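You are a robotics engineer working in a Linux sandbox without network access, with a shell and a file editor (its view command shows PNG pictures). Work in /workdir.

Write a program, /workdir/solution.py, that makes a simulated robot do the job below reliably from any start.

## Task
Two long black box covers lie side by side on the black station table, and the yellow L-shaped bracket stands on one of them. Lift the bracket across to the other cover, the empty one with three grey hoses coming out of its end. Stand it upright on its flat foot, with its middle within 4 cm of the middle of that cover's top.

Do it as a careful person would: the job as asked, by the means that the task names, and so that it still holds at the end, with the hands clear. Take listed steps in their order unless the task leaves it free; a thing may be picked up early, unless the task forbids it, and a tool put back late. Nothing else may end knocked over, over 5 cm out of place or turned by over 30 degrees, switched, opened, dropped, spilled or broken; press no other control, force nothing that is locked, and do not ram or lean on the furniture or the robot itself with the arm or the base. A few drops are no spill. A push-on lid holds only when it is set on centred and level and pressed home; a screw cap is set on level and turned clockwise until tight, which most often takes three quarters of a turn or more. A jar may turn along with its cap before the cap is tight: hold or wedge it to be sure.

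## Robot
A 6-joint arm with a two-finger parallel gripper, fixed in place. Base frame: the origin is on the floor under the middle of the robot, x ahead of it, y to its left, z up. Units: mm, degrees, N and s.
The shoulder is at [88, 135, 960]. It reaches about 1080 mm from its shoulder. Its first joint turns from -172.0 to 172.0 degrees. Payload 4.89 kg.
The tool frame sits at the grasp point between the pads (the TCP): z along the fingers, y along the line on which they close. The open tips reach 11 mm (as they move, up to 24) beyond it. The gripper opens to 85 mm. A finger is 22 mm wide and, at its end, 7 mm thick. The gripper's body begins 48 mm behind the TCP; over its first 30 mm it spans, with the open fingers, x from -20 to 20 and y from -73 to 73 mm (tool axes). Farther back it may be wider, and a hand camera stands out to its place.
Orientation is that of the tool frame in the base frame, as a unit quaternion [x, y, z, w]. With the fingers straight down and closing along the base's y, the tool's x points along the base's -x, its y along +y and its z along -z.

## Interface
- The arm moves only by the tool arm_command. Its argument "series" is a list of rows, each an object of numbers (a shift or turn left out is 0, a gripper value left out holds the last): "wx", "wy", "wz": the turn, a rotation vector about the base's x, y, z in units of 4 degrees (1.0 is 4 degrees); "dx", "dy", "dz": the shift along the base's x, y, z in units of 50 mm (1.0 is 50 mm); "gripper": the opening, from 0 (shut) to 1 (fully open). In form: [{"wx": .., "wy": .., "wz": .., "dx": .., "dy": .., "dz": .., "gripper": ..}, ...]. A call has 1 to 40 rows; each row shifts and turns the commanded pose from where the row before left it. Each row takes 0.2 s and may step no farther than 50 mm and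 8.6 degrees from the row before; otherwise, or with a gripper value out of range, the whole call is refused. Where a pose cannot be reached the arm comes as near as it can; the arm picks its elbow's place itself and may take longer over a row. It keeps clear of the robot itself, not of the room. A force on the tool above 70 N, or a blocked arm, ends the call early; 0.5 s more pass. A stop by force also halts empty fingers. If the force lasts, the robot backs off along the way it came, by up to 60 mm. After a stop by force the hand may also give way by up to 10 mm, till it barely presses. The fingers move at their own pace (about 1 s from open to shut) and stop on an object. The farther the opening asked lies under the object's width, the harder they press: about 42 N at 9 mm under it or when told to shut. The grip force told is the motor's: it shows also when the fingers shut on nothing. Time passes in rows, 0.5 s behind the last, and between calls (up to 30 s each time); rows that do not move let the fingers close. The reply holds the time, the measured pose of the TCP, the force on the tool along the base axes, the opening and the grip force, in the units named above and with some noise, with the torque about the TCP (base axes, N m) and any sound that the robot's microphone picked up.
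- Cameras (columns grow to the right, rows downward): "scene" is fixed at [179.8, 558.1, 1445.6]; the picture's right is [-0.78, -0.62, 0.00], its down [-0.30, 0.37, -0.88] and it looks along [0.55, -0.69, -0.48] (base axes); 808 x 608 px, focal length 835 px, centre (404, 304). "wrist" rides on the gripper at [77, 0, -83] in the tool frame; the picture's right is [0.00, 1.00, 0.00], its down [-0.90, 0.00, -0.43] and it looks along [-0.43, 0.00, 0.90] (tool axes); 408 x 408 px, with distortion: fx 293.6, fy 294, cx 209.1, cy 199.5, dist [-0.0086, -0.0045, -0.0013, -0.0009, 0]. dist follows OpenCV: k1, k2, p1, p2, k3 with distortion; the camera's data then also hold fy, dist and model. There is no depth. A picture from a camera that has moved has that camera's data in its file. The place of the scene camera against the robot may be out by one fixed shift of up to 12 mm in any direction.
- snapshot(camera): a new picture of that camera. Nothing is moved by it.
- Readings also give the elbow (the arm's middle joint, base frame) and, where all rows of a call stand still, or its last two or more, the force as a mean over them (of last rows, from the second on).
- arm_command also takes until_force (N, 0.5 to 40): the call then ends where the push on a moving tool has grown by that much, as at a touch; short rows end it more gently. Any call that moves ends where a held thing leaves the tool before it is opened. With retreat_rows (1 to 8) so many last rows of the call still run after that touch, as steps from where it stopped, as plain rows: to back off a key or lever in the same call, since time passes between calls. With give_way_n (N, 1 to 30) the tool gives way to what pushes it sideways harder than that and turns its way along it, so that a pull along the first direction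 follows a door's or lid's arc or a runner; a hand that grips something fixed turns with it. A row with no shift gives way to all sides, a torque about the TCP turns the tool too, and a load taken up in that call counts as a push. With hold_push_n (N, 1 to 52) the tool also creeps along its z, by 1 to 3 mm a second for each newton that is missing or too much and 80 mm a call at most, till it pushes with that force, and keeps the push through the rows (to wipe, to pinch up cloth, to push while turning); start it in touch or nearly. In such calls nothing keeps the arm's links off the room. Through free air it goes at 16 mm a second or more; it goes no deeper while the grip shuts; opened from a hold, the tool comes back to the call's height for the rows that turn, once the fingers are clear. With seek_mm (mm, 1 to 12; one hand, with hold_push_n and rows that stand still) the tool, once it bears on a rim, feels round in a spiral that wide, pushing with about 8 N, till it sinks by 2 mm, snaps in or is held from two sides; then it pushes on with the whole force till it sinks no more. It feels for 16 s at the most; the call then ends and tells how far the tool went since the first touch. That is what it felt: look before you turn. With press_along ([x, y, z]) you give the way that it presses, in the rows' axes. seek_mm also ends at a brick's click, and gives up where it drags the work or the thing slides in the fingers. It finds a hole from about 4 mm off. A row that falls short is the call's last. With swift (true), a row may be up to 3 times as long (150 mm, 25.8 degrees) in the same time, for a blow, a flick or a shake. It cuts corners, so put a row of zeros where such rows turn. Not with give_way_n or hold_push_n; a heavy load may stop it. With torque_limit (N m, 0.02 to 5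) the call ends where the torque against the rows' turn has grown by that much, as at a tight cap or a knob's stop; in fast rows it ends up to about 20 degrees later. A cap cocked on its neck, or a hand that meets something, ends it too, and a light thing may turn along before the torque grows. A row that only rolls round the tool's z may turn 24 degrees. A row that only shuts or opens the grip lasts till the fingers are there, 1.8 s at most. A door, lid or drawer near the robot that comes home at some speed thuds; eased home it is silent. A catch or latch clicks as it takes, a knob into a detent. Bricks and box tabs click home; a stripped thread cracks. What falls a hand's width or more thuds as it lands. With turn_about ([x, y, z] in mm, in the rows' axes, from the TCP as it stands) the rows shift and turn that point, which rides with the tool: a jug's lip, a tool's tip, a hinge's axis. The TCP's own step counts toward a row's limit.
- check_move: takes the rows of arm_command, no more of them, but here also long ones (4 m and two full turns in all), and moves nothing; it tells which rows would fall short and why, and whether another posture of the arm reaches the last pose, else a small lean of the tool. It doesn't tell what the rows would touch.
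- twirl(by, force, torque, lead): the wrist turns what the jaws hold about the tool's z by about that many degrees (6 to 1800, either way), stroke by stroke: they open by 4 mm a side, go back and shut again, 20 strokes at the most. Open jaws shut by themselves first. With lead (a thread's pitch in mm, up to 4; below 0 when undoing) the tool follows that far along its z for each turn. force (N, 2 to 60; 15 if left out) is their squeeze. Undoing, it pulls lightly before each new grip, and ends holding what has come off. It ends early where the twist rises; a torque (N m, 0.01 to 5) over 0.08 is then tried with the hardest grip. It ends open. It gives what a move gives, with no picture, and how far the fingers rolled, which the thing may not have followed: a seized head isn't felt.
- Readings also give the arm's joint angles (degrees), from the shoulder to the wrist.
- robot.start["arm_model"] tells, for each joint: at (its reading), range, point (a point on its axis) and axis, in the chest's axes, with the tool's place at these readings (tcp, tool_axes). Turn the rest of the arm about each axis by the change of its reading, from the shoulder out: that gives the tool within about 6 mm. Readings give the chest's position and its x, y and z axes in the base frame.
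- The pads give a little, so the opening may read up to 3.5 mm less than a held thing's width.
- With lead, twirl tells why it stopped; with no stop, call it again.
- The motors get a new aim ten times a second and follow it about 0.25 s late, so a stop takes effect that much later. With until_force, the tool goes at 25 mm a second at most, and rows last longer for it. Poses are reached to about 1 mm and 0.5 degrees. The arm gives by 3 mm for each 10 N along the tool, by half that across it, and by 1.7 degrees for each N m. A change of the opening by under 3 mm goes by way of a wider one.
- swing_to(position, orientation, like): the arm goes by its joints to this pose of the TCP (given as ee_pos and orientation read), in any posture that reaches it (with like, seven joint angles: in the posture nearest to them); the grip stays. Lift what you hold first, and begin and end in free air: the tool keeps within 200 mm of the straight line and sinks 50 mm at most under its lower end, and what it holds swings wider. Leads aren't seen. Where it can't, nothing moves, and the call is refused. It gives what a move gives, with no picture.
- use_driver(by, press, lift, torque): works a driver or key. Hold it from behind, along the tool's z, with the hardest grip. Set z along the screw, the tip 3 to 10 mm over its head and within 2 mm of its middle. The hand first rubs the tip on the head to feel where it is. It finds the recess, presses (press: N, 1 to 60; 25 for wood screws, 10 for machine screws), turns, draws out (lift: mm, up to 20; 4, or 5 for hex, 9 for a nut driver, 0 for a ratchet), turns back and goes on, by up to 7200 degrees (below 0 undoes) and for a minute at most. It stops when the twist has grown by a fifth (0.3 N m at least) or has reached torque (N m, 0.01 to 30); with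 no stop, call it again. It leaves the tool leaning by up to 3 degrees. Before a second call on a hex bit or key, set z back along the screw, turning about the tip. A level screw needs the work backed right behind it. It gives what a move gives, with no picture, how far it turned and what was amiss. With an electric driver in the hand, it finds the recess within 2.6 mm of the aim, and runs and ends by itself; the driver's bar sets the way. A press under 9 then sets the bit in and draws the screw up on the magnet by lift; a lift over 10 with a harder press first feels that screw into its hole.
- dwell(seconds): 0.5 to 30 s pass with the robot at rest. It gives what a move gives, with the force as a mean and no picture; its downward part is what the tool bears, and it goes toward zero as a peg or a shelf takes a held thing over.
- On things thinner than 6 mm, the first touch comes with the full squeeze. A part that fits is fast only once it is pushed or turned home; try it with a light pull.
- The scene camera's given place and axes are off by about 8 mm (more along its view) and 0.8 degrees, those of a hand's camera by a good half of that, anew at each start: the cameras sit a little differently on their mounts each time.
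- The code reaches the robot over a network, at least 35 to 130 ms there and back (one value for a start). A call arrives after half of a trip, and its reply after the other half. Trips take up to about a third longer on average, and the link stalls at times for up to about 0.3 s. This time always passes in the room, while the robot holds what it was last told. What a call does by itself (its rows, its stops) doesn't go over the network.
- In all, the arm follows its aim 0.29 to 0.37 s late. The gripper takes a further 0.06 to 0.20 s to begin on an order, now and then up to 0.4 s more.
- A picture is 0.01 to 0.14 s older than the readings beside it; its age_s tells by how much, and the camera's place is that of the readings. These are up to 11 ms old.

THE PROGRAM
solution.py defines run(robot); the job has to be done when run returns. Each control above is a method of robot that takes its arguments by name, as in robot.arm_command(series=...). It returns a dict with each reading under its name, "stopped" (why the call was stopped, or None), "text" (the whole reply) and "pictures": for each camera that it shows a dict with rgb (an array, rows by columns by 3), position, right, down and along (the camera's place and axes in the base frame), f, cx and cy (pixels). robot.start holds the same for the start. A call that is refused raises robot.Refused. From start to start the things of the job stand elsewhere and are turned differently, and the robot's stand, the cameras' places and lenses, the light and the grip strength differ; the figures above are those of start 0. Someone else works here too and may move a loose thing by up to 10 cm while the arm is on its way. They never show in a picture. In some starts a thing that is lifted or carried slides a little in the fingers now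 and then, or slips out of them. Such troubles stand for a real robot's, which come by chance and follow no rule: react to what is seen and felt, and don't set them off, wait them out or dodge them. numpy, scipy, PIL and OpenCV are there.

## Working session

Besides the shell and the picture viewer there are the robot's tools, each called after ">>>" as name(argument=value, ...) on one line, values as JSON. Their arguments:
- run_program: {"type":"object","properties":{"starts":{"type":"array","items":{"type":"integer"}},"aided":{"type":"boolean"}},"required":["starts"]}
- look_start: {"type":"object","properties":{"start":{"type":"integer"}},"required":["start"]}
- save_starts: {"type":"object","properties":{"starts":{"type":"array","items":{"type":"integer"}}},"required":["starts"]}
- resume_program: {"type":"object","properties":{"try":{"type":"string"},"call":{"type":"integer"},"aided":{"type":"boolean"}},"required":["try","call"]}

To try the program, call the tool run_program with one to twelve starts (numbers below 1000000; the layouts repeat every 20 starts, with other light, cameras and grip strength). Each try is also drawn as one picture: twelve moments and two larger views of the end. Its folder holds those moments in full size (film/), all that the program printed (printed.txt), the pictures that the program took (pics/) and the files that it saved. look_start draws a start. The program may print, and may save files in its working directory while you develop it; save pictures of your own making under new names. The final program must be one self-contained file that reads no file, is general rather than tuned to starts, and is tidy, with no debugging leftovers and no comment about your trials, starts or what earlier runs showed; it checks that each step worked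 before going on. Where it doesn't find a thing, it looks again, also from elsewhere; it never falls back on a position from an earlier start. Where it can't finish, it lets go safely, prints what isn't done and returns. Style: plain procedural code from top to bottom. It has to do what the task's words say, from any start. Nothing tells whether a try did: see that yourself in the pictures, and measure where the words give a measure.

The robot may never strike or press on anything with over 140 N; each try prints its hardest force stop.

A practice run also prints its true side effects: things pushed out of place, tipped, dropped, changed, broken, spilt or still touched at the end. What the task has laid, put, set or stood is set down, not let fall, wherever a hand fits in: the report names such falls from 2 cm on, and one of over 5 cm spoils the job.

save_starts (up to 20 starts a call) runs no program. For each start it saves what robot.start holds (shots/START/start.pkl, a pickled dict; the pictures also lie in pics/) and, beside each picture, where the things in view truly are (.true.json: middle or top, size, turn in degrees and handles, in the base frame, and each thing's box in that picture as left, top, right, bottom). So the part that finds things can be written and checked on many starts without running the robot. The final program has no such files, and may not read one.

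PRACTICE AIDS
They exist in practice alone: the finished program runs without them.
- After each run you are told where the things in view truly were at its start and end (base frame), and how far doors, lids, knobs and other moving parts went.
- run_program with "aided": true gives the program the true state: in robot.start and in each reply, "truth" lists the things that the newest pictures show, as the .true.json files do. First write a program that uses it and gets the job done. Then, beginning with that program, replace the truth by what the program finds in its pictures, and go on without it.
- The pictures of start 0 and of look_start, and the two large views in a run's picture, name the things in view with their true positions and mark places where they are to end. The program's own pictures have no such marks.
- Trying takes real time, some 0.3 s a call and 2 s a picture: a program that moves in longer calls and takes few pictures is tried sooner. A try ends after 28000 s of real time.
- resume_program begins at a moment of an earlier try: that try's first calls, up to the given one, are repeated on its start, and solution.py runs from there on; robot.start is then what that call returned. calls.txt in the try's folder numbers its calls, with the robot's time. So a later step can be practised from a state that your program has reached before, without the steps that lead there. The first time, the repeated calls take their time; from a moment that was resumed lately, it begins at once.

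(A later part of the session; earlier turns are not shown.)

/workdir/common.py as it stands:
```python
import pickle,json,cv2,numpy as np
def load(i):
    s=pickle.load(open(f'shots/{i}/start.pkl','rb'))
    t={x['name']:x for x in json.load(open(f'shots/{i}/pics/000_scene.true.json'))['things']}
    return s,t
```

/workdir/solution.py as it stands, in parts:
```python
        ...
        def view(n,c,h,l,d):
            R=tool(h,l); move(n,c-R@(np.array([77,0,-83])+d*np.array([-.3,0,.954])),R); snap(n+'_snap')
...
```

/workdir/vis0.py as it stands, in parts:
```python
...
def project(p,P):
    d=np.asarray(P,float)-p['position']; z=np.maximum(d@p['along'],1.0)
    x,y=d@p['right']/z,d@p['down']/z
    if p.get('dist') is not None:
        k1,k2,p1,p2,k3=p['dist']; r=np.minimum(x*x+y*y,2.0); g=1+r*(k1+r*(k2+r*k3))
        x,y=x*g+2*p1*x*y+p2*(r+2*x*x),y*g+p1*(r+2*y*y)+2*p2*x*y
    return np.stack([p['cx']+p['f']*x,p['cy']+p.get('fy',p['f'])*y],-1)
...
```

View /workdir/z.png

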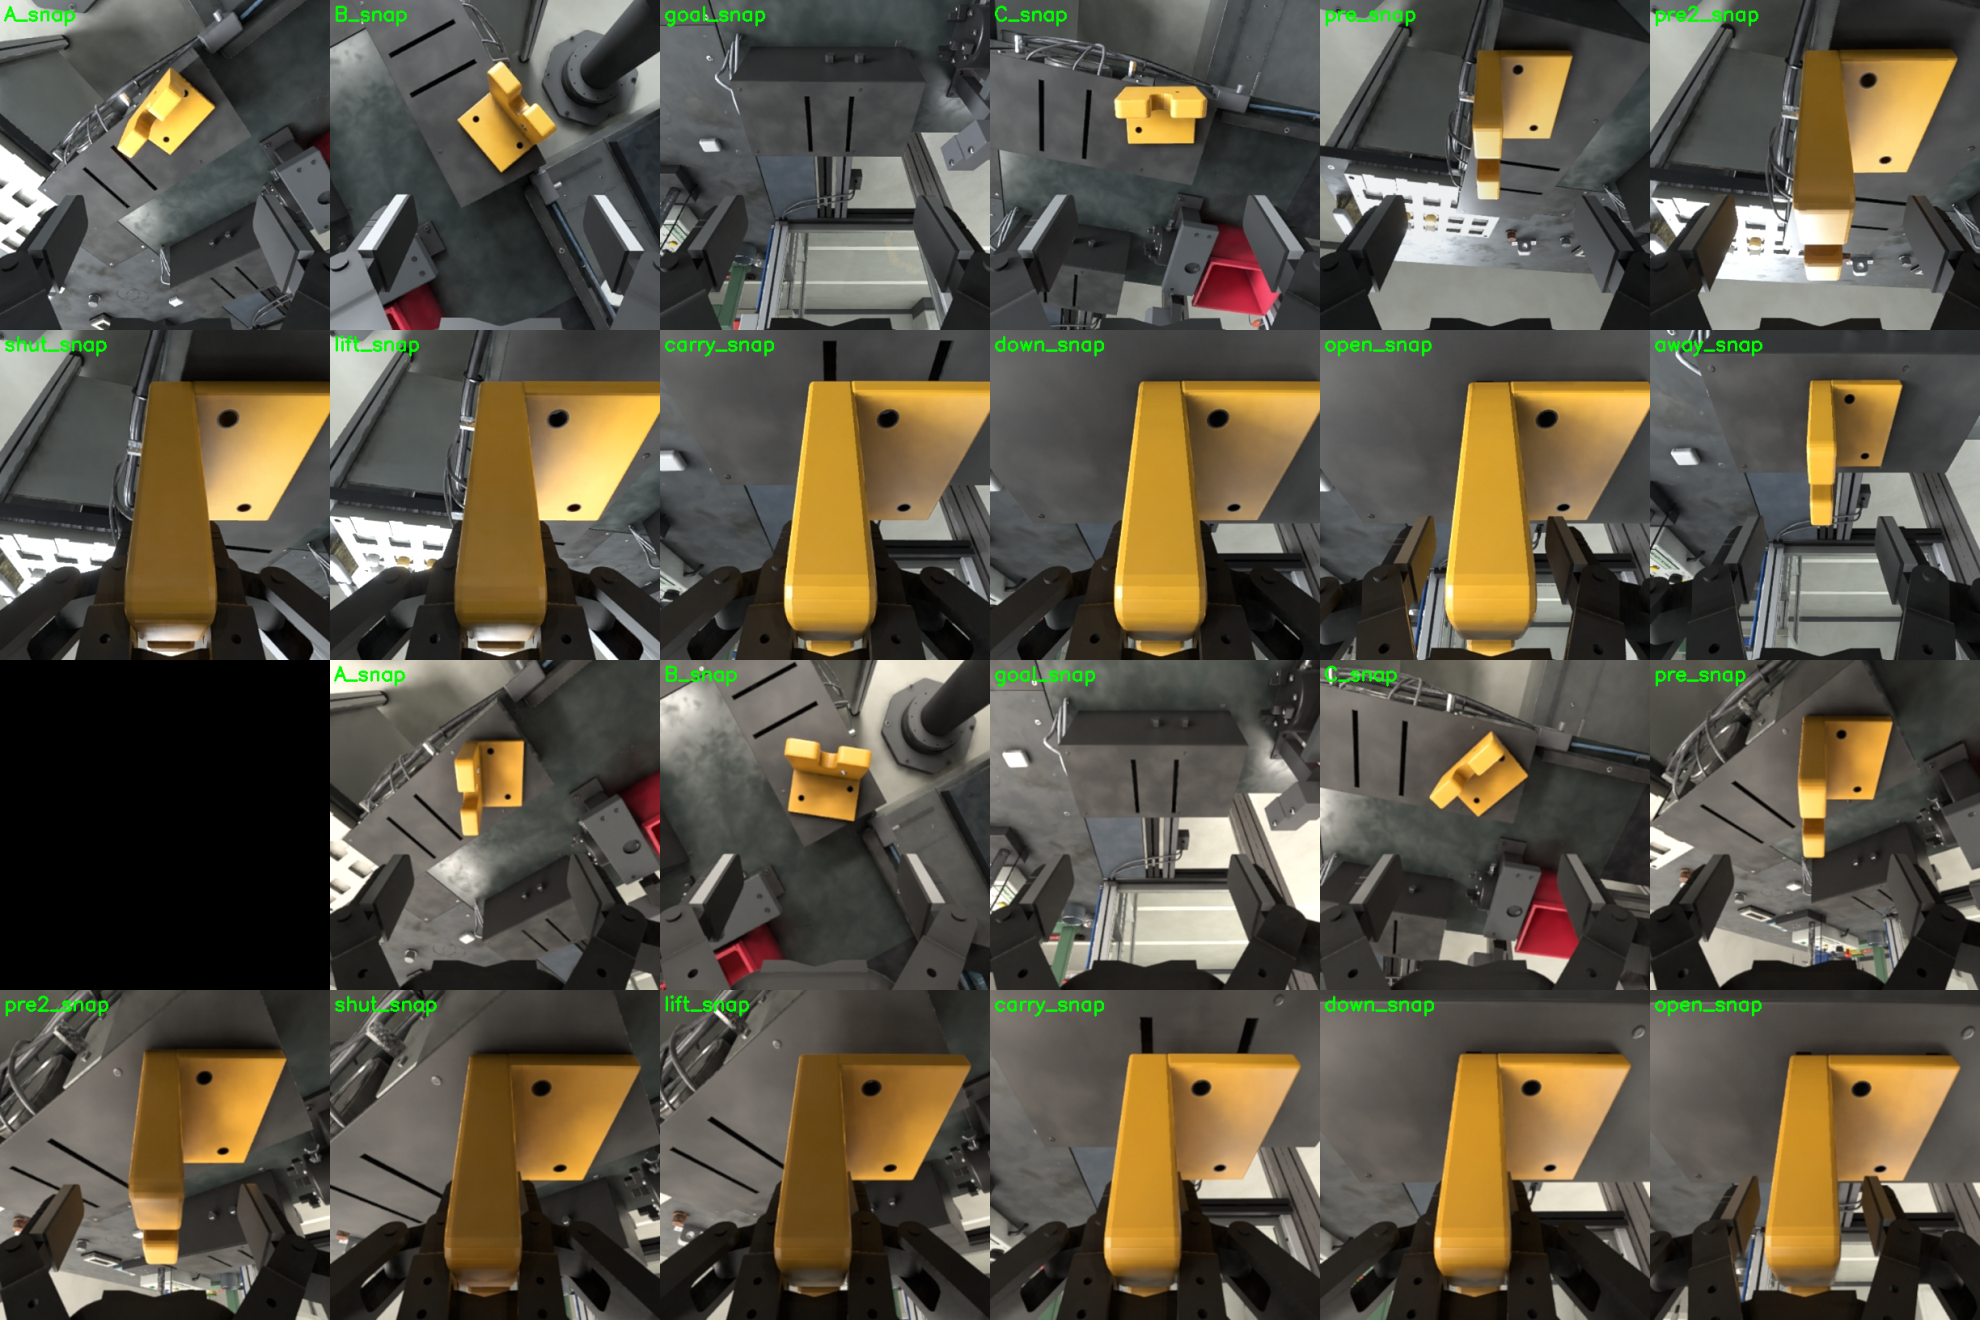

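View /workdir/runs/002_start9/film.png

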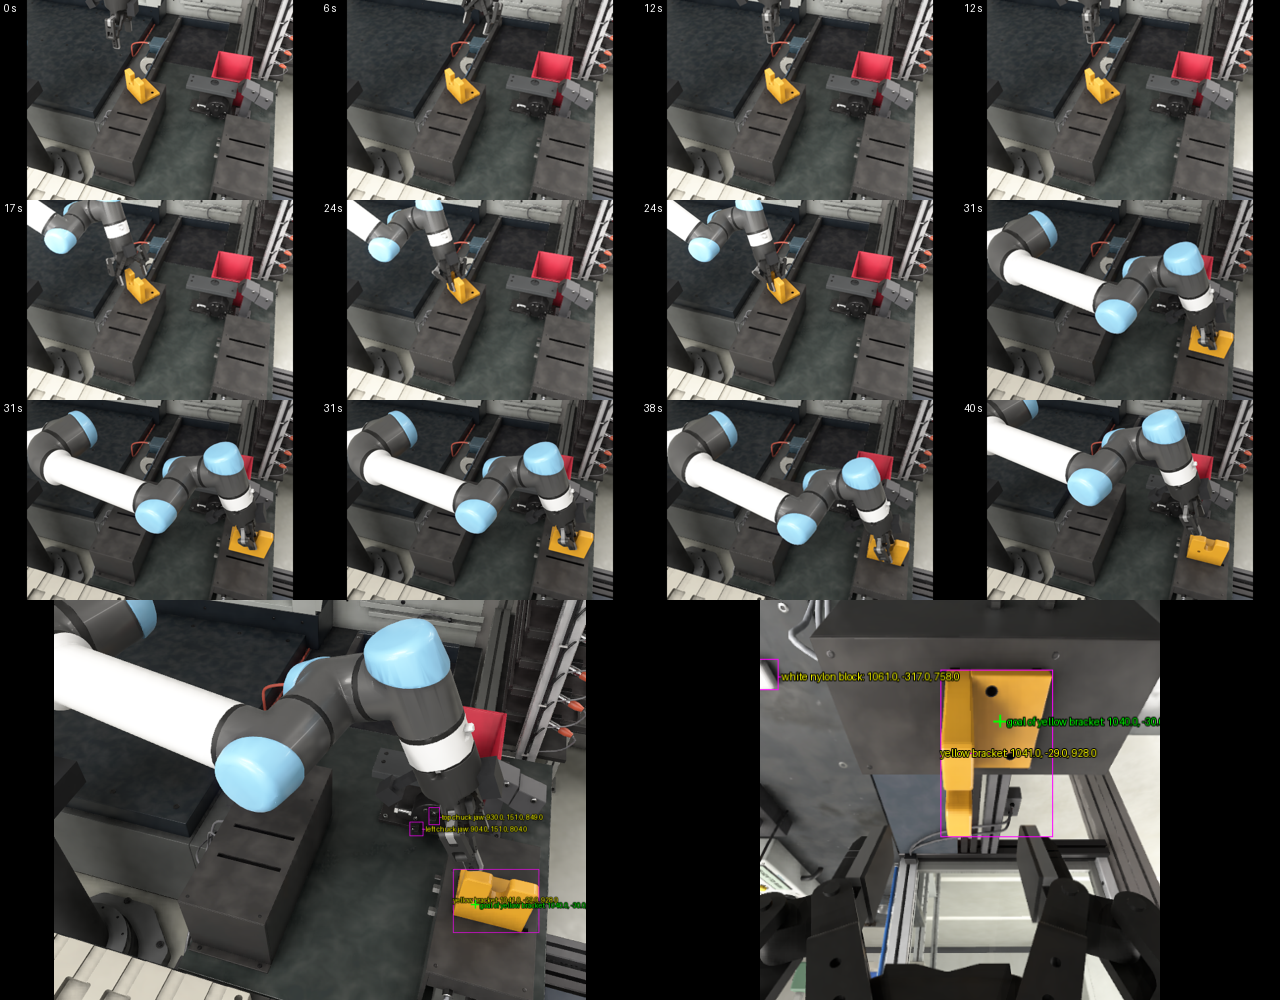

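```bash
cd /workdir; cat > part1.py <<'E'
"""Lift the yellow bracket from its cover and stand it on the middle of the empty cover.

Poses are 4 x 4 matrices; lengths are in mm and angles in degrees.
Bracket frame: origin under the middle of the foot, x along the upright plate, y toward it, z up.
Cover frame: origin on the top between its two slots, x along the slots, z up.
"""
import itertools

import cv2
import numpy as np
from scipy.ndimage import gaussian_filter1d, map_coordinates
from scipy.optimize import least_squares
from scipy.spatial.transform import Rotation

# The bracket as convex pieces: (outline in x and z, extent in y), each with its mirror image in x.
HALF_SHAPE = [
    ([(-20, 0), (50, 0), (50, 10.5), (-20, 10.5)], (-41, 41)),
    ([(-20, 0), (40, 0), (40, 57.6), (-20, 57.6)], (21.5, 41)),
    ([(0, 0), (40, 0), (40, 93), (0, 53)], (21.5, 41)),
    ([(11.6, 0), (50, 0), (50, 89.6), (48.1, 94.1), (43.6, 96), (15, 96), (11.6, 92.6)], (21.5, 41)),
]
PIECES = [np.array([(side * x, y, z) for x, z in profile for y in extent], float)
          for profile, extent in HALF_SHAPE for side in (1, -1)]
CORNERS = np.vstack(PIECES)
PIECE_ENDS = np.cumsum([len(piece) for piece in PIECES])[:-1]
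MIDDLE = np.array([0.0, 0.0, 48.0])
SLOT_LENGTH = 108.0
SLOT_SPACING = 66.0


# ---------------------------------------------------------------- poses

def shift(x=0.0, y=0.0, z=0.0):
    pose = np.eye(4)
    pose[:3, 3] = x, y, z
    return pose


def turn(x=0.0, y=0.0, z=0.0):
    pose = np.eye(4)
    pose[:3, :3] = cv2.Rodrigues(np.radians([x, y, z]))[0]
    return pose


def apply(pose, points):
    return np.asarray(points, float) @ pose[:3, :3].T + pose[:3, 3]


def relative(frame, pose):
    return np.linalg.solve(frame, pose)


def difference(start, end):
    """Shift and rotation vector from one pose to another, in the base axes."""
    rotation = Rotation.from_matrix(end[:3, :3] @ start[:3, :3].T)
    return end[:3, 3] - start[:3, 3], rotation.as_rotvec(degrees=True)


def close_to(first, second, distance, angle):
    offset, rotation = difference(first, second)
    return np.linalg.norm(offset) < distance and np.linalg.norm(rotation) < angle


def nudged(bracket, step):
    """The bracket shifted by step[:3] and turned about its middle by step[3:]."""
    middle = apply(bracket, MIDDLE)
    return shift(*(middle + step[:3])) @ turn(*step[3:6]) @ shift(*-middle) @ bracket


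def heading_of(vector):
    return np.degrees(np.arctan2(vector[1], vector[0]))


def tilt_of(bracket):
    return np.degrees(np.arccos(np.clip(bracket[2, 2], -1, 1)))


# How the bracket can lie: on its foot, on either end, on its back, or on both free edges.
RESTS = [turn(), turn(y=90), turn(y=-90), turn(x=-90), turn(x=126)]


# ---------------------------------------------------------------- pictures

def make_view(picture, mount=None):
    """A picture with its camera's pose, put right by the error of its mount, and its yellow patches."""
    camera = np.eye(4)
    camera[:3] = np.column_stack([picture[key] for key in ("right", "down", "along", "position")])
    rgb = cv2.GaussianBlur(picture["rgb"].astype(np.float32), (0, 0), 0.6)
    grey = rgb.mean(axis=2)
    usable = (grey > 20) & (rgb.max(axis=2) < 245) & (np.ptp(rgb, axis=2) < 0.35 * grey)
    cast = np.median(rgb[usable] / grey[usable, None], axis=0) if usable.any() else 1.0
    red, green, blue = np.moveaxis(rgb / cast, 2, 0)
    yellow = (red - blue > 0.25 * red + 8) & (green - blue > 0.38 * (red - blue)) & (green < 1.15 * red)
    glaring = (rgb[..., 0] > 240) & (rgb[..., 1] > 225) & (green - blue > 30)
    mask = cv2.morphologyEx((yellow | glaring).astype(np.uint8), cv2.MORPH_OPEN, np.ones((3, 3), np.uint8))
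    patches = cv2.findContours(mask, cv2.RETR_EXTERNAL, cv2.CHAIN_APPROX_NONE)[0]
    patches = sorted((p for p in patches if cv2.contourArea(p) > 250), key=cv2.contourArea, reverse=True)
    return dict(picture, camera=camera if mount is None else camera @ mount, grey=grey,
                yellowness=0.6 * red + 0.4 * green - blue, patches=patches)


def to_pixels(view, points):
    local = apply(np.linalg.inv(view["camera"]), points)
    depth = np.maximum(local[..., 2], 5.0)
    x, y = local[..., 0] / depth, local[..., 1] / depth
    if view.get("dist") is not None:
        k1, k2, p1, p2, k3 = view["dist"]
        a, b = np.clip(x, -1, 1), np.clip(y, -1, 1)
        r2 = a * a + b * b
        gain = 1 + r2 * (k1 + r2 * (k2 + r2 * k3))
        x = x * gain + 2 * p1 * a * b + p2 * (r2 + 2 * a * a)
        y = y * gain + 2 * p2 * a * b + p1 * (r2 + 2 * b * b)
    return np.stack([view["cx"] + view["f"] * x, view["cy"] + view.get("fy", view["f"]) * y], axis=-1)


def with_patch(view, patch):
    """The view with one yellow patch as a mask, and that patch's edge to a fraction of a pixel."""
    height, width = view["grey"].shape
    mask = cv2.drawContours(np.zeros((height, width), np.uint8), [patch], 0, 1, -1)
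    points = gaussian_filter1d(patch[:, 0].astype(float), 1.5, axis=0, mode="wrap")
    along = np.roll(points, -1, axis=0) - np.roll(points, 1, axis=0)
    outward = along[:, ::-1] * [-1, 1] / (np.linalg.norm(along, axis=1, keepdims=True) + 1e-9)
    steps = np.arange(-4, 3.1, 0.25)
    probes = points[:, None] + steps[:, None] * outward[:, None]
    values = map_coordinates(view["yellowness"], [probes[..., 1], probes[..., 0]], order=1, mode="nearest")
    weights = np.maximum(-np.gradient(values, axis=1), 0) ** 3 + 1e-9
    edge = points + outward * (weights @ steps / weights.sum(axis=1))[:, None]
    edge = edge[np.all((points > 3) & (points < [width - 4, height - 4]), axis=1)]
    return dict(view, mask=mask, edge=edge[::max(1, len(edge) // 120)])


# ---------------------------------------------------------------- seeing the bracket

def piece_outlines(view, bracket):
    pieces = np.split(to_pixels(view, apply(bracket, CORNERS)), PIECE_ENDS)
    return [p[cv2.convexHull(p.astype(np.float32), returnPoints=False)[:, 0]] for p in pieces]


def silhouette(view, bracket):
    mask = np.zeros(view["grey"].shape, np.uint8)
    for outline in piece_outlines(view, bracket):
        cv2.fillConvexPoly(mask, np.round(outline * 8).astype(np.int32), 1, shift=3)
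    return mask


def overlap(view, bracket):
    drawn = silhouette(view, bracket)
    return np.count_nonzero(drawn & view["mask"]) / np.count_nonzero(drawn | view["mask"])


def edge_errors(view, bracket):
    """Signed distance, in pixels, of each point of the yellow edge from the model's silhouette."""
    errors = np.full(len(view["edge"]), np.inf)
    for outline in piece_outlines(view, bracket):
        normals = np.diff(outline, axis=0, append=outline[:1])[:, ::-1] * [1, -1]
        normals /= np.linalg.norm(normals, axis=1, keepdims=True) + 1e-12
        errors = np.minimum(errors, (view["edge"] @ normals.T - (normals * outline).sum(axis=1)).max(axis=1))
    return errors


def agreement(view, bracket):
    """From 0 to 1: how well a pose explains both the area and the edge of the yellow patch."""
    tolerance = max(1.0, np.sqrt(np.count_nonzero(view["mask"])) / 90)
    matched = np.count_nonzero(np.abs(edge_errors(view, bracket)) < tolerance)
    return (overlap(view, bracket) + matched / max(len(view["edge"]), 1)) / 2


def robust_fit(errors, count):
    """Parameters that minimise the errors: first broadly, then ignoring the outliers."""
    step = np.zeros(count)
    for loss, scale in (("soft_l1", 2.0), ("cauchy", 0.6)):
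        step = least_squares(lambda s: errors(s - 10), step + 10, loss=loss, f_scale=scale,
                             max_nfev=25, ftol=1e-3).x - 10
    return step


def refine(view, bracket, levelness):
    """Fit the bracket to the yellow edge; levelness is how firmly it keeps its tilt."""
    step = robust_fit(lambda s: np.r_[edge_errors(view, nudged(bracket, s)), s[:3] / 100,
                                      np.tile(s[3:5], 10) * levelness], 6)
    return nudged(bracket, step)


def place_on_patch(view, attitude):
    """The bracket in that attitude, placed so that its silhouette has the patch's middle and size."""
    seen = cv2.moments(view["mask"], True)
    target = np.array([seen["m10"], seen["m01"]]) / seen["m00"]
    pixel, depth = target, view["f"] * np.sqrt(9000 / seen["m00"])
    for _ in range(3):
        ray = np.append((pixel - [view["cx"], view["cy"]]) / view["f"], 1)
        bracket = shift(*apply(view["camera"], ray * depth)) @ attitude @ shift(*-MIDDLE)
        drawn = cv2.moments(silhouette(view, bracket), True)
        if drawn["m00"] == 0:
            break
        scale = np.sqrt(drawn["m00"] / seen["m00"])
        pixel = target + (pixel - np.array([drawn["m10"], drawn["m01"]]) / drawn["m00"]) / scale
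        depth *= scale
    return bracket


def detect_bracket(view):
    """The best match in a picture as (agreement, pose, view of its patch), however the bracket lies."""
    best = (0.0, None, view)
    for patch in view["patches"][:2]:
        seen = with_patch(view, patch)
        for rests, tries, levelness in ((RESTS[:1], 4, 2.0), (RESTS, 10, 0.02)):
            guesses = [place_on_patch(seen, turn(z=yaw) @ rest) for rest in rests for yaw in range(0, 360, 12)]
            for guess in sorted(guesses, key=lambda pose: -overlap(seen, pose))[:tries]:
                bracket = refine(seen, guess, levelness)
                best = max(best, (agreement(seen, bracket), bracket, seen), key=lambda match: match[0])
            if best[0] > 0.88:
                return best
    return best


def fit_mount(views, bracket):
    """Solve for the standing bracket and the error of the hand camera's mount together."""
    def corrected(step):
        mount = shift(*step[6:9]) @ turn(*step[9:])
        return nudged(bracket, step), mount, [dict(view, camera=view["camera"] @ mount) for view in views]

    def errors(step):
        pose, _, moved = corrected(step)
        return np.concatenate([edge_errors(view, pose) for view in moved]
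                              + [np.tile(pose[:2, 2], 10) * 200, step[6:9] / 15, step[9:]])

    pose, mount, moved = corrected(robust_fit(errors, 12))
    return min(agreement(view, pose) for view in moved), pose, mount


def fit_held(view, expected):
    """The bracket between the fingers as (agreement, pose); it may have slid or swung in them."""
    if not view["patches"]:
        return 0.0, expected
    seen = with_patch(view, view["patches"][0])
    best = (0.0, expected)
    for sink, swing in itertools.product((0, 10), (0, 12, -12)):
        guess = shift(z=-sink) @ expected @ shift(*MIDDLE) @ turn(y=swing) @ shift(*-MIDDLE)
        bracket = refine(seen, guess, 0.01)
        best = max(best, (agreement(seen, bracket), bracket), key=lambda match: match[0])
        if best[0] > 0.88:
            break
    return best


# ---------------------------------------------------------------- seeing the covers

def slot_darkness(view, frame, reach, cell):
    """Top view of the frame's plane that tells how much darker each thin line is than its surroundings."""
    x, y = np.meshgrid(*[np.arange(-reach, reach + cell / 2, cell)] * 2)
    pixels = to_pixels(view, apply(frame, np.stack([x, y, 0 * x], axis=-1))).astype(np.float32)
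    top = cv2.remap(view["grey"], pixels[..., 0], pixels[..., 1], cv2.INTER_LINEAR)
    size = 2 * int(9 / cell) + 1
    around = cv2.morphologyEx(top, cv2.MORPH_CLOSE, cv2.getStructuringElement(cv2.MORPH_ELLIPSE, (size, size)))
    return (around - top) / (around + 6)


def detect_covers(view, centre, reach=650.0, cell=2.0):
    """Frames of the covers whose pair of slots shows at the height of that point, the clearest first."""
    darkness = slot_darkness(view, shift(*centre), reach, cell)
    size = len(darkness)
    middle = ((size - 1) / 2, (size - 1) / 2)
    quarter, half_gap = round(SLOT_LENGTH / 4 / cell), round(SLOT_SPACING / 2 / cell)
    beyond = round((SLOT_LENGTH / 2 + 8) / cell)

    def mean_over(image, length, width):
        return cv2.blur(image, (2 * int(length / cell / 2) + 1, 2 * int(width / cell / 2) + 1))

    found = []
    for angle in np.arange(-90, 90, 2.0):
        turned = cv2.warpAffine(darkness, cv2.getRotationMatrix2D(middle, angle, 1), (size, size))
        bars = cv2.dilate(mean_over(turned, SLOT_LENGTH / 2, 0), np.ones((3, 1), np.uint8))
        ends = mean_over(turned, 12, 4)
        signs = list(itertools.product((1, -1), repeat=2))
        halves = np.array([np.roll(bars, (i * half_gap, j * quarter), (0, 1)) for i, j in signs])
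        overrun = sum(np.roll(ends, (i * half_gap, j * beyond), (0, 1)) for i, j in signs) / 4
        plain = mean_over(turned, SLOT_LENGTH, 40)
        clutter = plain + np.roll(plain, 2 * half_gap, 0) + np.roll(plain, -2 * half_gap, 0)
        score = cv2.GaussianBlur((halves.min(axis=0) + halves.mean(axis=0)) / 2 - overrun - clutter, (0, 0), 0.8)
        for _ in range(2):
            _, value, _, spot = cv2.minMaxLoc(score)
            found.append((value, shift(*centre) @ turn(z=angle) @ shift(*(np.array(spot) - middle) * cell)))
            cv2.circle(score, spot, int(100 / cell), 0, -1)
    covers = []
    for value, cover in sorted(found, key=lambda item: -item[0]):
        if value > THR and all(np.linalg.norm(cover[:3, 3] - other[1][:3, 3]) > 100 for other in covers):
            covers.append((value,cover if cover[:2, 0] @ cover[:2, 3] > 0 else cover @ turn(z=180)))
    return covers
THR=0.05
E
cat > t1.py <<'E'
from part1 import *
from common import load
import time,pickle
np.set_printoptions(suppress=True,precision=1)
for i in range(20):
    s,t=load(i); b=t['yellow bracket']; g=t['right black cover']; G=shift(*g['top'])@turn(z=g['yaw'])
    for cam in ('scene','wrist'):
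        t0=time.time(); v=make_view(s['pictures'][cam]); a,B,_=detect_bracket(v); t1=time.time()
        cs=detect_covers(v,np.r_[b['centre'][:2],880])
        print(i,cam,round(a,2),None if B is None else (apply(B,MIDDLE)-b['centre'],round((heading_of(B[:,0])-b['yaw']+180)%360-180),round(tilt_of(B))),'%.1f %.1f'%(t1-t0,time.time()-t1),[(round(x,2),*relative(G,c)[:2,3].round().tolist(),round(heading_of(relative(G,c)[:,0]))) for x,c in cs[:3]])
for i in (0,9):
    L=dict(pickle.load(open(f'runs/002_start{i}/log.pkl','rb')))
    def err(B,r):
        b=r['truth'][0]; return apply(B,MIDDLE)-b['centre'],round((heading_of(B[:,0])-b['yaw']+180)%360-180,1),round(tilt_of(B),1)
    vs=[]
    for n in 'ABC':
        a,B,v=detect_bracket(make_view(L[n+'_snap']['pictures']['wrist'])); vs.append(v); print(n,a,err(B,L[n+'_snap']))
    a,B,M=fit_mount(vs,B); print('mount',a,err(B,L['C_snap']),difference(np.eye(4),M))
    print([(x,c[:3,3],heading_of(c[:,0])) for x,c in detect_covers(make_view(L['goal_snap']['pictures']['wrist'],M),np.r_[1000,0,B[2,3]],200,1.)])
    for n in ('pre','pre2','away'):
        a,B2,v=detect_bracket(make_view(L[n+'_snap']['pictures']['wrist'],M)); print(n,a,err(B2,L[n+'_snap']))
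    for n in ('shut','lift','carry','down'):
        b=L[n+'_snap']['truth'][0]; E=shift(*b['centre'])@turn(z=b['yaw'])@shift(3,0,8)@turn(y=8)@shift(*-MIDDLE)
        a,B2=fit_held(make_view(L[n+'_snap']['pictures']['wrist'],M),E); print(n,a,err(B2,L[n+'_snap']))
E
OMP_NUM_THREADS=1 python3 t1.py
```

```text
0 scene 0.99 (array([11.9, -0.7,  9.2]), 2, 0) 0.4 0.8 [(0.6, 38.0, -3.0, 2), (0.31, -358.0, -15.0, 2), (0.18, -442.0, -296.0, 6)]
0 wrist 0.97 (array([-4.1,  3.1, -4.1]), 0, 0) 0.2 0.9 [(0.76, -385.0, 1.0, 0), (0.71, -3.0, 3.0, 0), (0.06, -202.0, -204.0, -48)]
1 scene 0.98 (array([-15.8,  10.6,   0.2]), 1, 0) 0.3 0.8 [(0.74, -8.0, -1.0, 1), (0.55, -396.0, -10.0, 1), (0.14, -308.0, -366.0, -89)]
1 wrist 0.97 (array([-4.5, -4.1,  4.8]), 0, 0) 0.2 0.9 [(0.63, -380.0, -11.0, -1), (0.12, -27.0, -8.0, -5)]
2 scene 0.96 (array([-9.3, -2.7, -7.1]), 0, 0) 0.4 0.8 [(0.83, 0.0, -2.0, 0), (0.66, -382.0, -4.0, 0), (0.2, -529.0, -200.0, -92)]
2 wrist 0.87 (array([ 906.1, -807.1, -890.8]), -158, 98) 1.2 0.9 []
3 scene 0.97 (array([ 0.3, 15. ,  3.4]), -1, 0) 0.4 0.9 [(0.72, 6.0, 8.0, 0), (0.54, -382.0, 12.0, 0), (0.15, 130.0, 665.0, 84)]
3 wrist 0.98 (array([-8.4, -0.6,  8.4]), 0, 0) 0.2 0.8 [(0.59, -386.0, -6.0, 0), (0.56, 8.0, 0.0, 0), (0.09, -9.0, 236.0, 18)]
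4 scene 0.97 (array([-9. ,  1.4,  9.1]), 1, 0) 0.3 0.9 [(0.76, -1.0, 5.0, 0), (0.61, -391.0, -1.0, 0), (0.14, -355.0, -379.0, -90)]
4 wrist 0.88 (array([ 6.4, -0.3, -0.1]), 0, 0) 1.0 0.8 [(0.14, -381.0, -3.0, 0), (0.07, -272.0, -9.0, -32)]
5 scene 0.98 (array([-15.5,  -1.9,  -5. ]), 0, 0) 0.3 0.8 [(0.79, 0.0, -14.0, -1), (0.57, -377.0, -16.0, 1), (0.2, -423.0, -194.0, -91)]
5 wrist 0.89 (array([  5.2,  -0.8, -14. ]), 0, 0) 0.3 0.8 [(0.14, -398.0, 148.0, 45), (0.06, -845.0, -344.0, -135)]
6 scene 0.97 (array([-14.1,   1.9, -11.6]), 0, 0) 0.3 0.8 [(0.73, 2.0, -8.0, 0), (0.52, -380.0, -10.0, 0), (0.22, -379.0, -283.0, -92)]
6 wrist 0.78 (array([ 184. , -532.6, -980.2]), 30, 141) 2.0 0.8 [(0.1, -468.0, -414.0, 0), (0.08, -279.0, 739.0, 98), (0.07, -147.0, 749.0, 92)]
7 scene 0.95 (array([-23.7,  -6. , -10.4]), 1, 0) 0.3 0.8 [(0.81, -6.0, -4.0, 0), (0.68, -392.0, -6.0, 0), (0.17, -546.0, -202.0, -90)]
7 wrist 0.94 (array([ 3.3, -6.2,  1.2]), 0, 0) 0.2 0.8 [(0.7, 10.0, -10.0, 0), (0.66, -378.0, -10.0, 0), (0.07, -392.0, 142.0, 58)]
8 scene 0.97 (array([ 11.5,   8.6, -17.8]), 1, 0) 0.3 0.8 [(0.76, 25.0, 0.0, 0), (0.64, -357.0, -4.0, 0), (0.15, 52.0, 451.0, 84)]
8 wrist 0.92 (array([  4.1,  38.5, -61.3]), -111, 70) 1.0 0.7 [(0.59, 17.0, 2.0, 0), (0.57, -381.0, -2.0, 0), (0.07, -125.0, -459.0, -52)]
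9 scene 0.98 (array([12.8,  9.9,  6. ]), 0, 0) 0.3 0.6 [(0.71, 25.0, 14.0, 0), (0.56, -367.0, 8.0, 0), (0.17, -493.0, -262.0, -90)]
9 wrist 0.96 (array([  3.1,  -7.1, -16.8]), 0, 0) 0.2 0.6 [(0.79, -383.0, -4.0, 0), (0.28, -41.0, -2.0, 2), (0.06, -242.0, -126.0, -36)]
10 scene 0.97 (array([ 7.4,  7.2, 12.4]), -1, 0) 0.3 0.7 [(0.73, 9.0, 3.0, 0), (0.61, -381.0, 3.0, 0), (0.16, -349.0, -363.0, -90)]
10 wrist 0.69 (array([ 70.9,  -9.2, -38.9]), -133, 149) 1.2 0.7 [(0.14, -452.0, 99.0, -46), (0.06, -779.0, 157.0, 90), (0.06, -267.0, -37.0, -46)]
11 scene 0.97 (array([ -4.3,   9.1, -13.7]), 0, 0) 0.3 0.8 [(0.78, 10.0, 6.0, 0), (0.65, -372.0, 0.0, 0), (0.1, -350.0, -360.0, -90)]
11 wrist 0.97 (array([ 5.8,  2.8, -5.7]), 0, 0) 0.2 0.8 [(0.73, -382.0, 2.0, 0), (0.12, -14.0, 6.0, 0)]
12 scene 0.97 (array([-16.1, -11.7,  -2.7]), 1, 0) 0.3 0.8 [(0.72, -6.0, 5.0, 1), (0.53, -390.0, -2.0, 1), (0.18, -524.0, -254.0, -91)]
12 wrist 0.95 (array([  -1.7,   25.4, -109.9]), 0, 0) 0.3 0.7 [(0.66, -378.0, -7.0, 1), (0.29, 7.0, -63.0, 1), (0.06, -931.0, 515.0, 121)]
13 scene 0.93 (array([-4.1, -0.5, -2.4]), -1, 0) 0.3 0.7 [(0.65, 3.0, 4.0, 1), (0.45, -385.0, 1.0, -1)]
13 wrist 0.0 None 0.0 0.7 [(0.15, -383.0, -9.0, 1), (0.12, -1082.0, 452.0, 119), (0.11, -116.0, -198.0, 3)]
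14 scene 0.99 (array([-14.4,  13.7,  -2.2]), 0, 0) 0.3 0.7 [(0.76, -395.0, 12.0, 0), (0.69, -7.0, 16.0, 0), (0.1, -1067.0, 26.0, 160)]
14 wrist 0.97 (array([ 3. , -7.2,  3.8]), 1, 0) 0.2 0.7 [(0.67, 13.0, -8.0, 0), (0.66, -375.0, -12.0, 0), (0.08, -142.0, -269.0, -30)]
15 scene 0.97 (array([-1.4, 10.1,  6.4]), 0, 0) 0.3 0.7 [(0.72, 6.0, 12.0, 0), (0.59, -382.0, 6.0, 0), (0.16, -360.0, -390.0, -90)]
15 wrist 0.93 (array([ 28.6,  47.3, -94.1]), -90, 0) 0.2 0.7 [(0.71, -8.0, 0.0, 0), (0.67, -388.0, -2.0, 0), (0.07, -561.0, 778.0, 112)]
16 scene 0.98 (array([ 0.2, -1.9,  0.8]), -2, 0) 0.3 0.7 [(0.67, -383.0, -10.0, 0), (0.64, 11.0, -12.0, 0), (0.12, -572.0, -176.0, -94)]
16 wrist 0.75 (array([ 0.4, -0.8,  5.6]), 0, 0) 0.9 0.7 [(0.06, -371.0, -25.0, -30), (0.05, -247.0, 674.0, 0)]
17 scene 0.92 (array([ -4.2,   5.4, -14.5]), 0, 0) 0.3 0.7 [(0.77, 16.0, 4.0, -1), (0.68, -367.0, 3.0, 1), (0.12, -470.0, -218.0, -93)]
17 wrist 0.97 (array([ 0.5,  3.1, -8.3]), 1, 0) 0.3 0.8 [(0.75, -379.0, -1.0, 1), (0.16, -6.0, 6.0, -5), (0.1, -464.0, -254.0, -11)]
18 scene 0.98 (array([-10.2, -15.1,  11.3]), 0, 0) 0.3 0.7 [(0.72, -4.0, -14.0, 0), (0.54, -400.0, -20.0, 0), (0.23, -528.0, -246.0, -90)]
18 wrist 0.74 (array([ 2. , -5.5, -8.3]), 0, 1) 1.0 0.7 [(0.12, -315.0, 87.0, -36), (0.05, -171.0, -27.0, -48)]
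19 scene 0.95 (array([-8.8, -3.2, -6.3]), 1, 0) 0.4 0.8 [(0.79, 6.0, -3.0, 1), (0.67, -376.0, -9.0, 1), (0.2, -525.0, -217.0, -91)]
19 wrist 0.96 (array([-9.4, -0.8, -2.9]), 180, 0) 0.3 0.8 [(0.1, -422.0, 214.0, 1), (0.06, 2.0, 343.0, -3), (0.06, -50.0, 476.0, 29)]
A 0.9472813382739413 (array([-1.8,  5.1, -4. ]), np.float64(0.2), np.float64(0.1))
B 0.9240363756548919 (array([-3.9, -2.5, -3.7]), np.float64(0.0), np.float64(0.1))
C 0.9780377668308703 (array([-4.1,  2. , -4.7]), np.float64(0.4), np.float64(0.2))
mount 0.92606809848088 (array([ 0.1,  0.8, -1.8]), np.float64(0.1), np.float64(0.1)) (array([-0.6,  4.4, -0.7]), array([-0.1, -0.3,  0.1]))
[(0.7739164233207703, array([996. , -29. , 878.2]), np.float64(0.0)), (0.11444507539272308, array([1140.1,   -6.7,  878.2]), np.float64(-6.000000000000001))]
pre 0.881280988788242 (array([-0.2,  0.2, -1. ]), np.float64(0.3), np.float64(0.0))
pre2 0.8866721014969159 (array([-0.2,  0.2, -0.8]), np.float64(0.1), np.float64(0.1))
away 0.9823452956892194 (array([ 1. ,  0.7, -1.5]), np.float64(0.3), np.float64(0.1))
shut 0.8402871282410842 (array([-0.2, -0.2, -0.5]), np.float64(0.4), np.float64(0.1))
lift 0.8453690490418995 (array([ 0.4,  0.2, -1.3]), np.float64(0.5), np.float64(0.7))
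carry 0.8705369170854663 (array([ 0.9,  1.4, -0.8]), np.float64(-0.3), np.float64(0.3))
down 0.8807492415740495 (array([ 1.3,  1.3, -0.2]), np.float64(0.2), np.float64(0.5))
A 0.9676408438093191 (array([  0.6,  -9.1, -18.1]), np.float64(-0.4), np.float64(0.1))
B 0.9726543899251514 (array([  3.7,  -7.8, -15.7]), np.float64(0.0), np.float64(0.1))
C 0.9590061754239062 (array([  3.8,  -7. , -15.2]), np.float64(0.2), np.float64(0.1))
mount 0.9530819998362647 (array([ 0.7, -2.2, -2. ]), np.float64(-0.8), np.float64(0.0)) (array([  4.6,   2.1, -13.7]), array([-0.3,  0. ,  0.7]))
[(0.7426144480705261, array([1047.,  -32.,  878.]), np.float64(0.0)), (0.10832958668470383, array([1170.8,  -10. ,  878. ]), np.float64(-2.0)), (0.06442759931087494, array([806.1, -36.6, 878. ]), np.float64(4.0))]
pre 0.9845368563278787 (array([ 1.4, -2.5, -1.4]), np.float64(-0.5), np.float64(0.2))
pre2 0.9913229957109865 (array([ 1.4, -2.2, -1.3]), np.float64(-0.7), np.float64(0.1))
away 0.975919012494355 (array([ 2.2, -0.7, -1.5]), np.float64(-0.5), np.float64(0.2))
shut 0.864319408084884 (array([ 1.6, -1.6, -0.8]), np.float64(-1.3), np.float64(0.6))
lift 0.7991467151389249 (array([ 2.1, -1.7, -1.8]), np.float64(-0.9), np.float64(0.5))
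carry 0.8230416785285622 (array([ 2.3, -0.8, -1.5]), np.float64(-0.7), np.float64(0.4))
down 0.8121550339254613 (array([ 2.7, -1. , -1.3]), np.float64(-0.5), np.float64(0.5))
```

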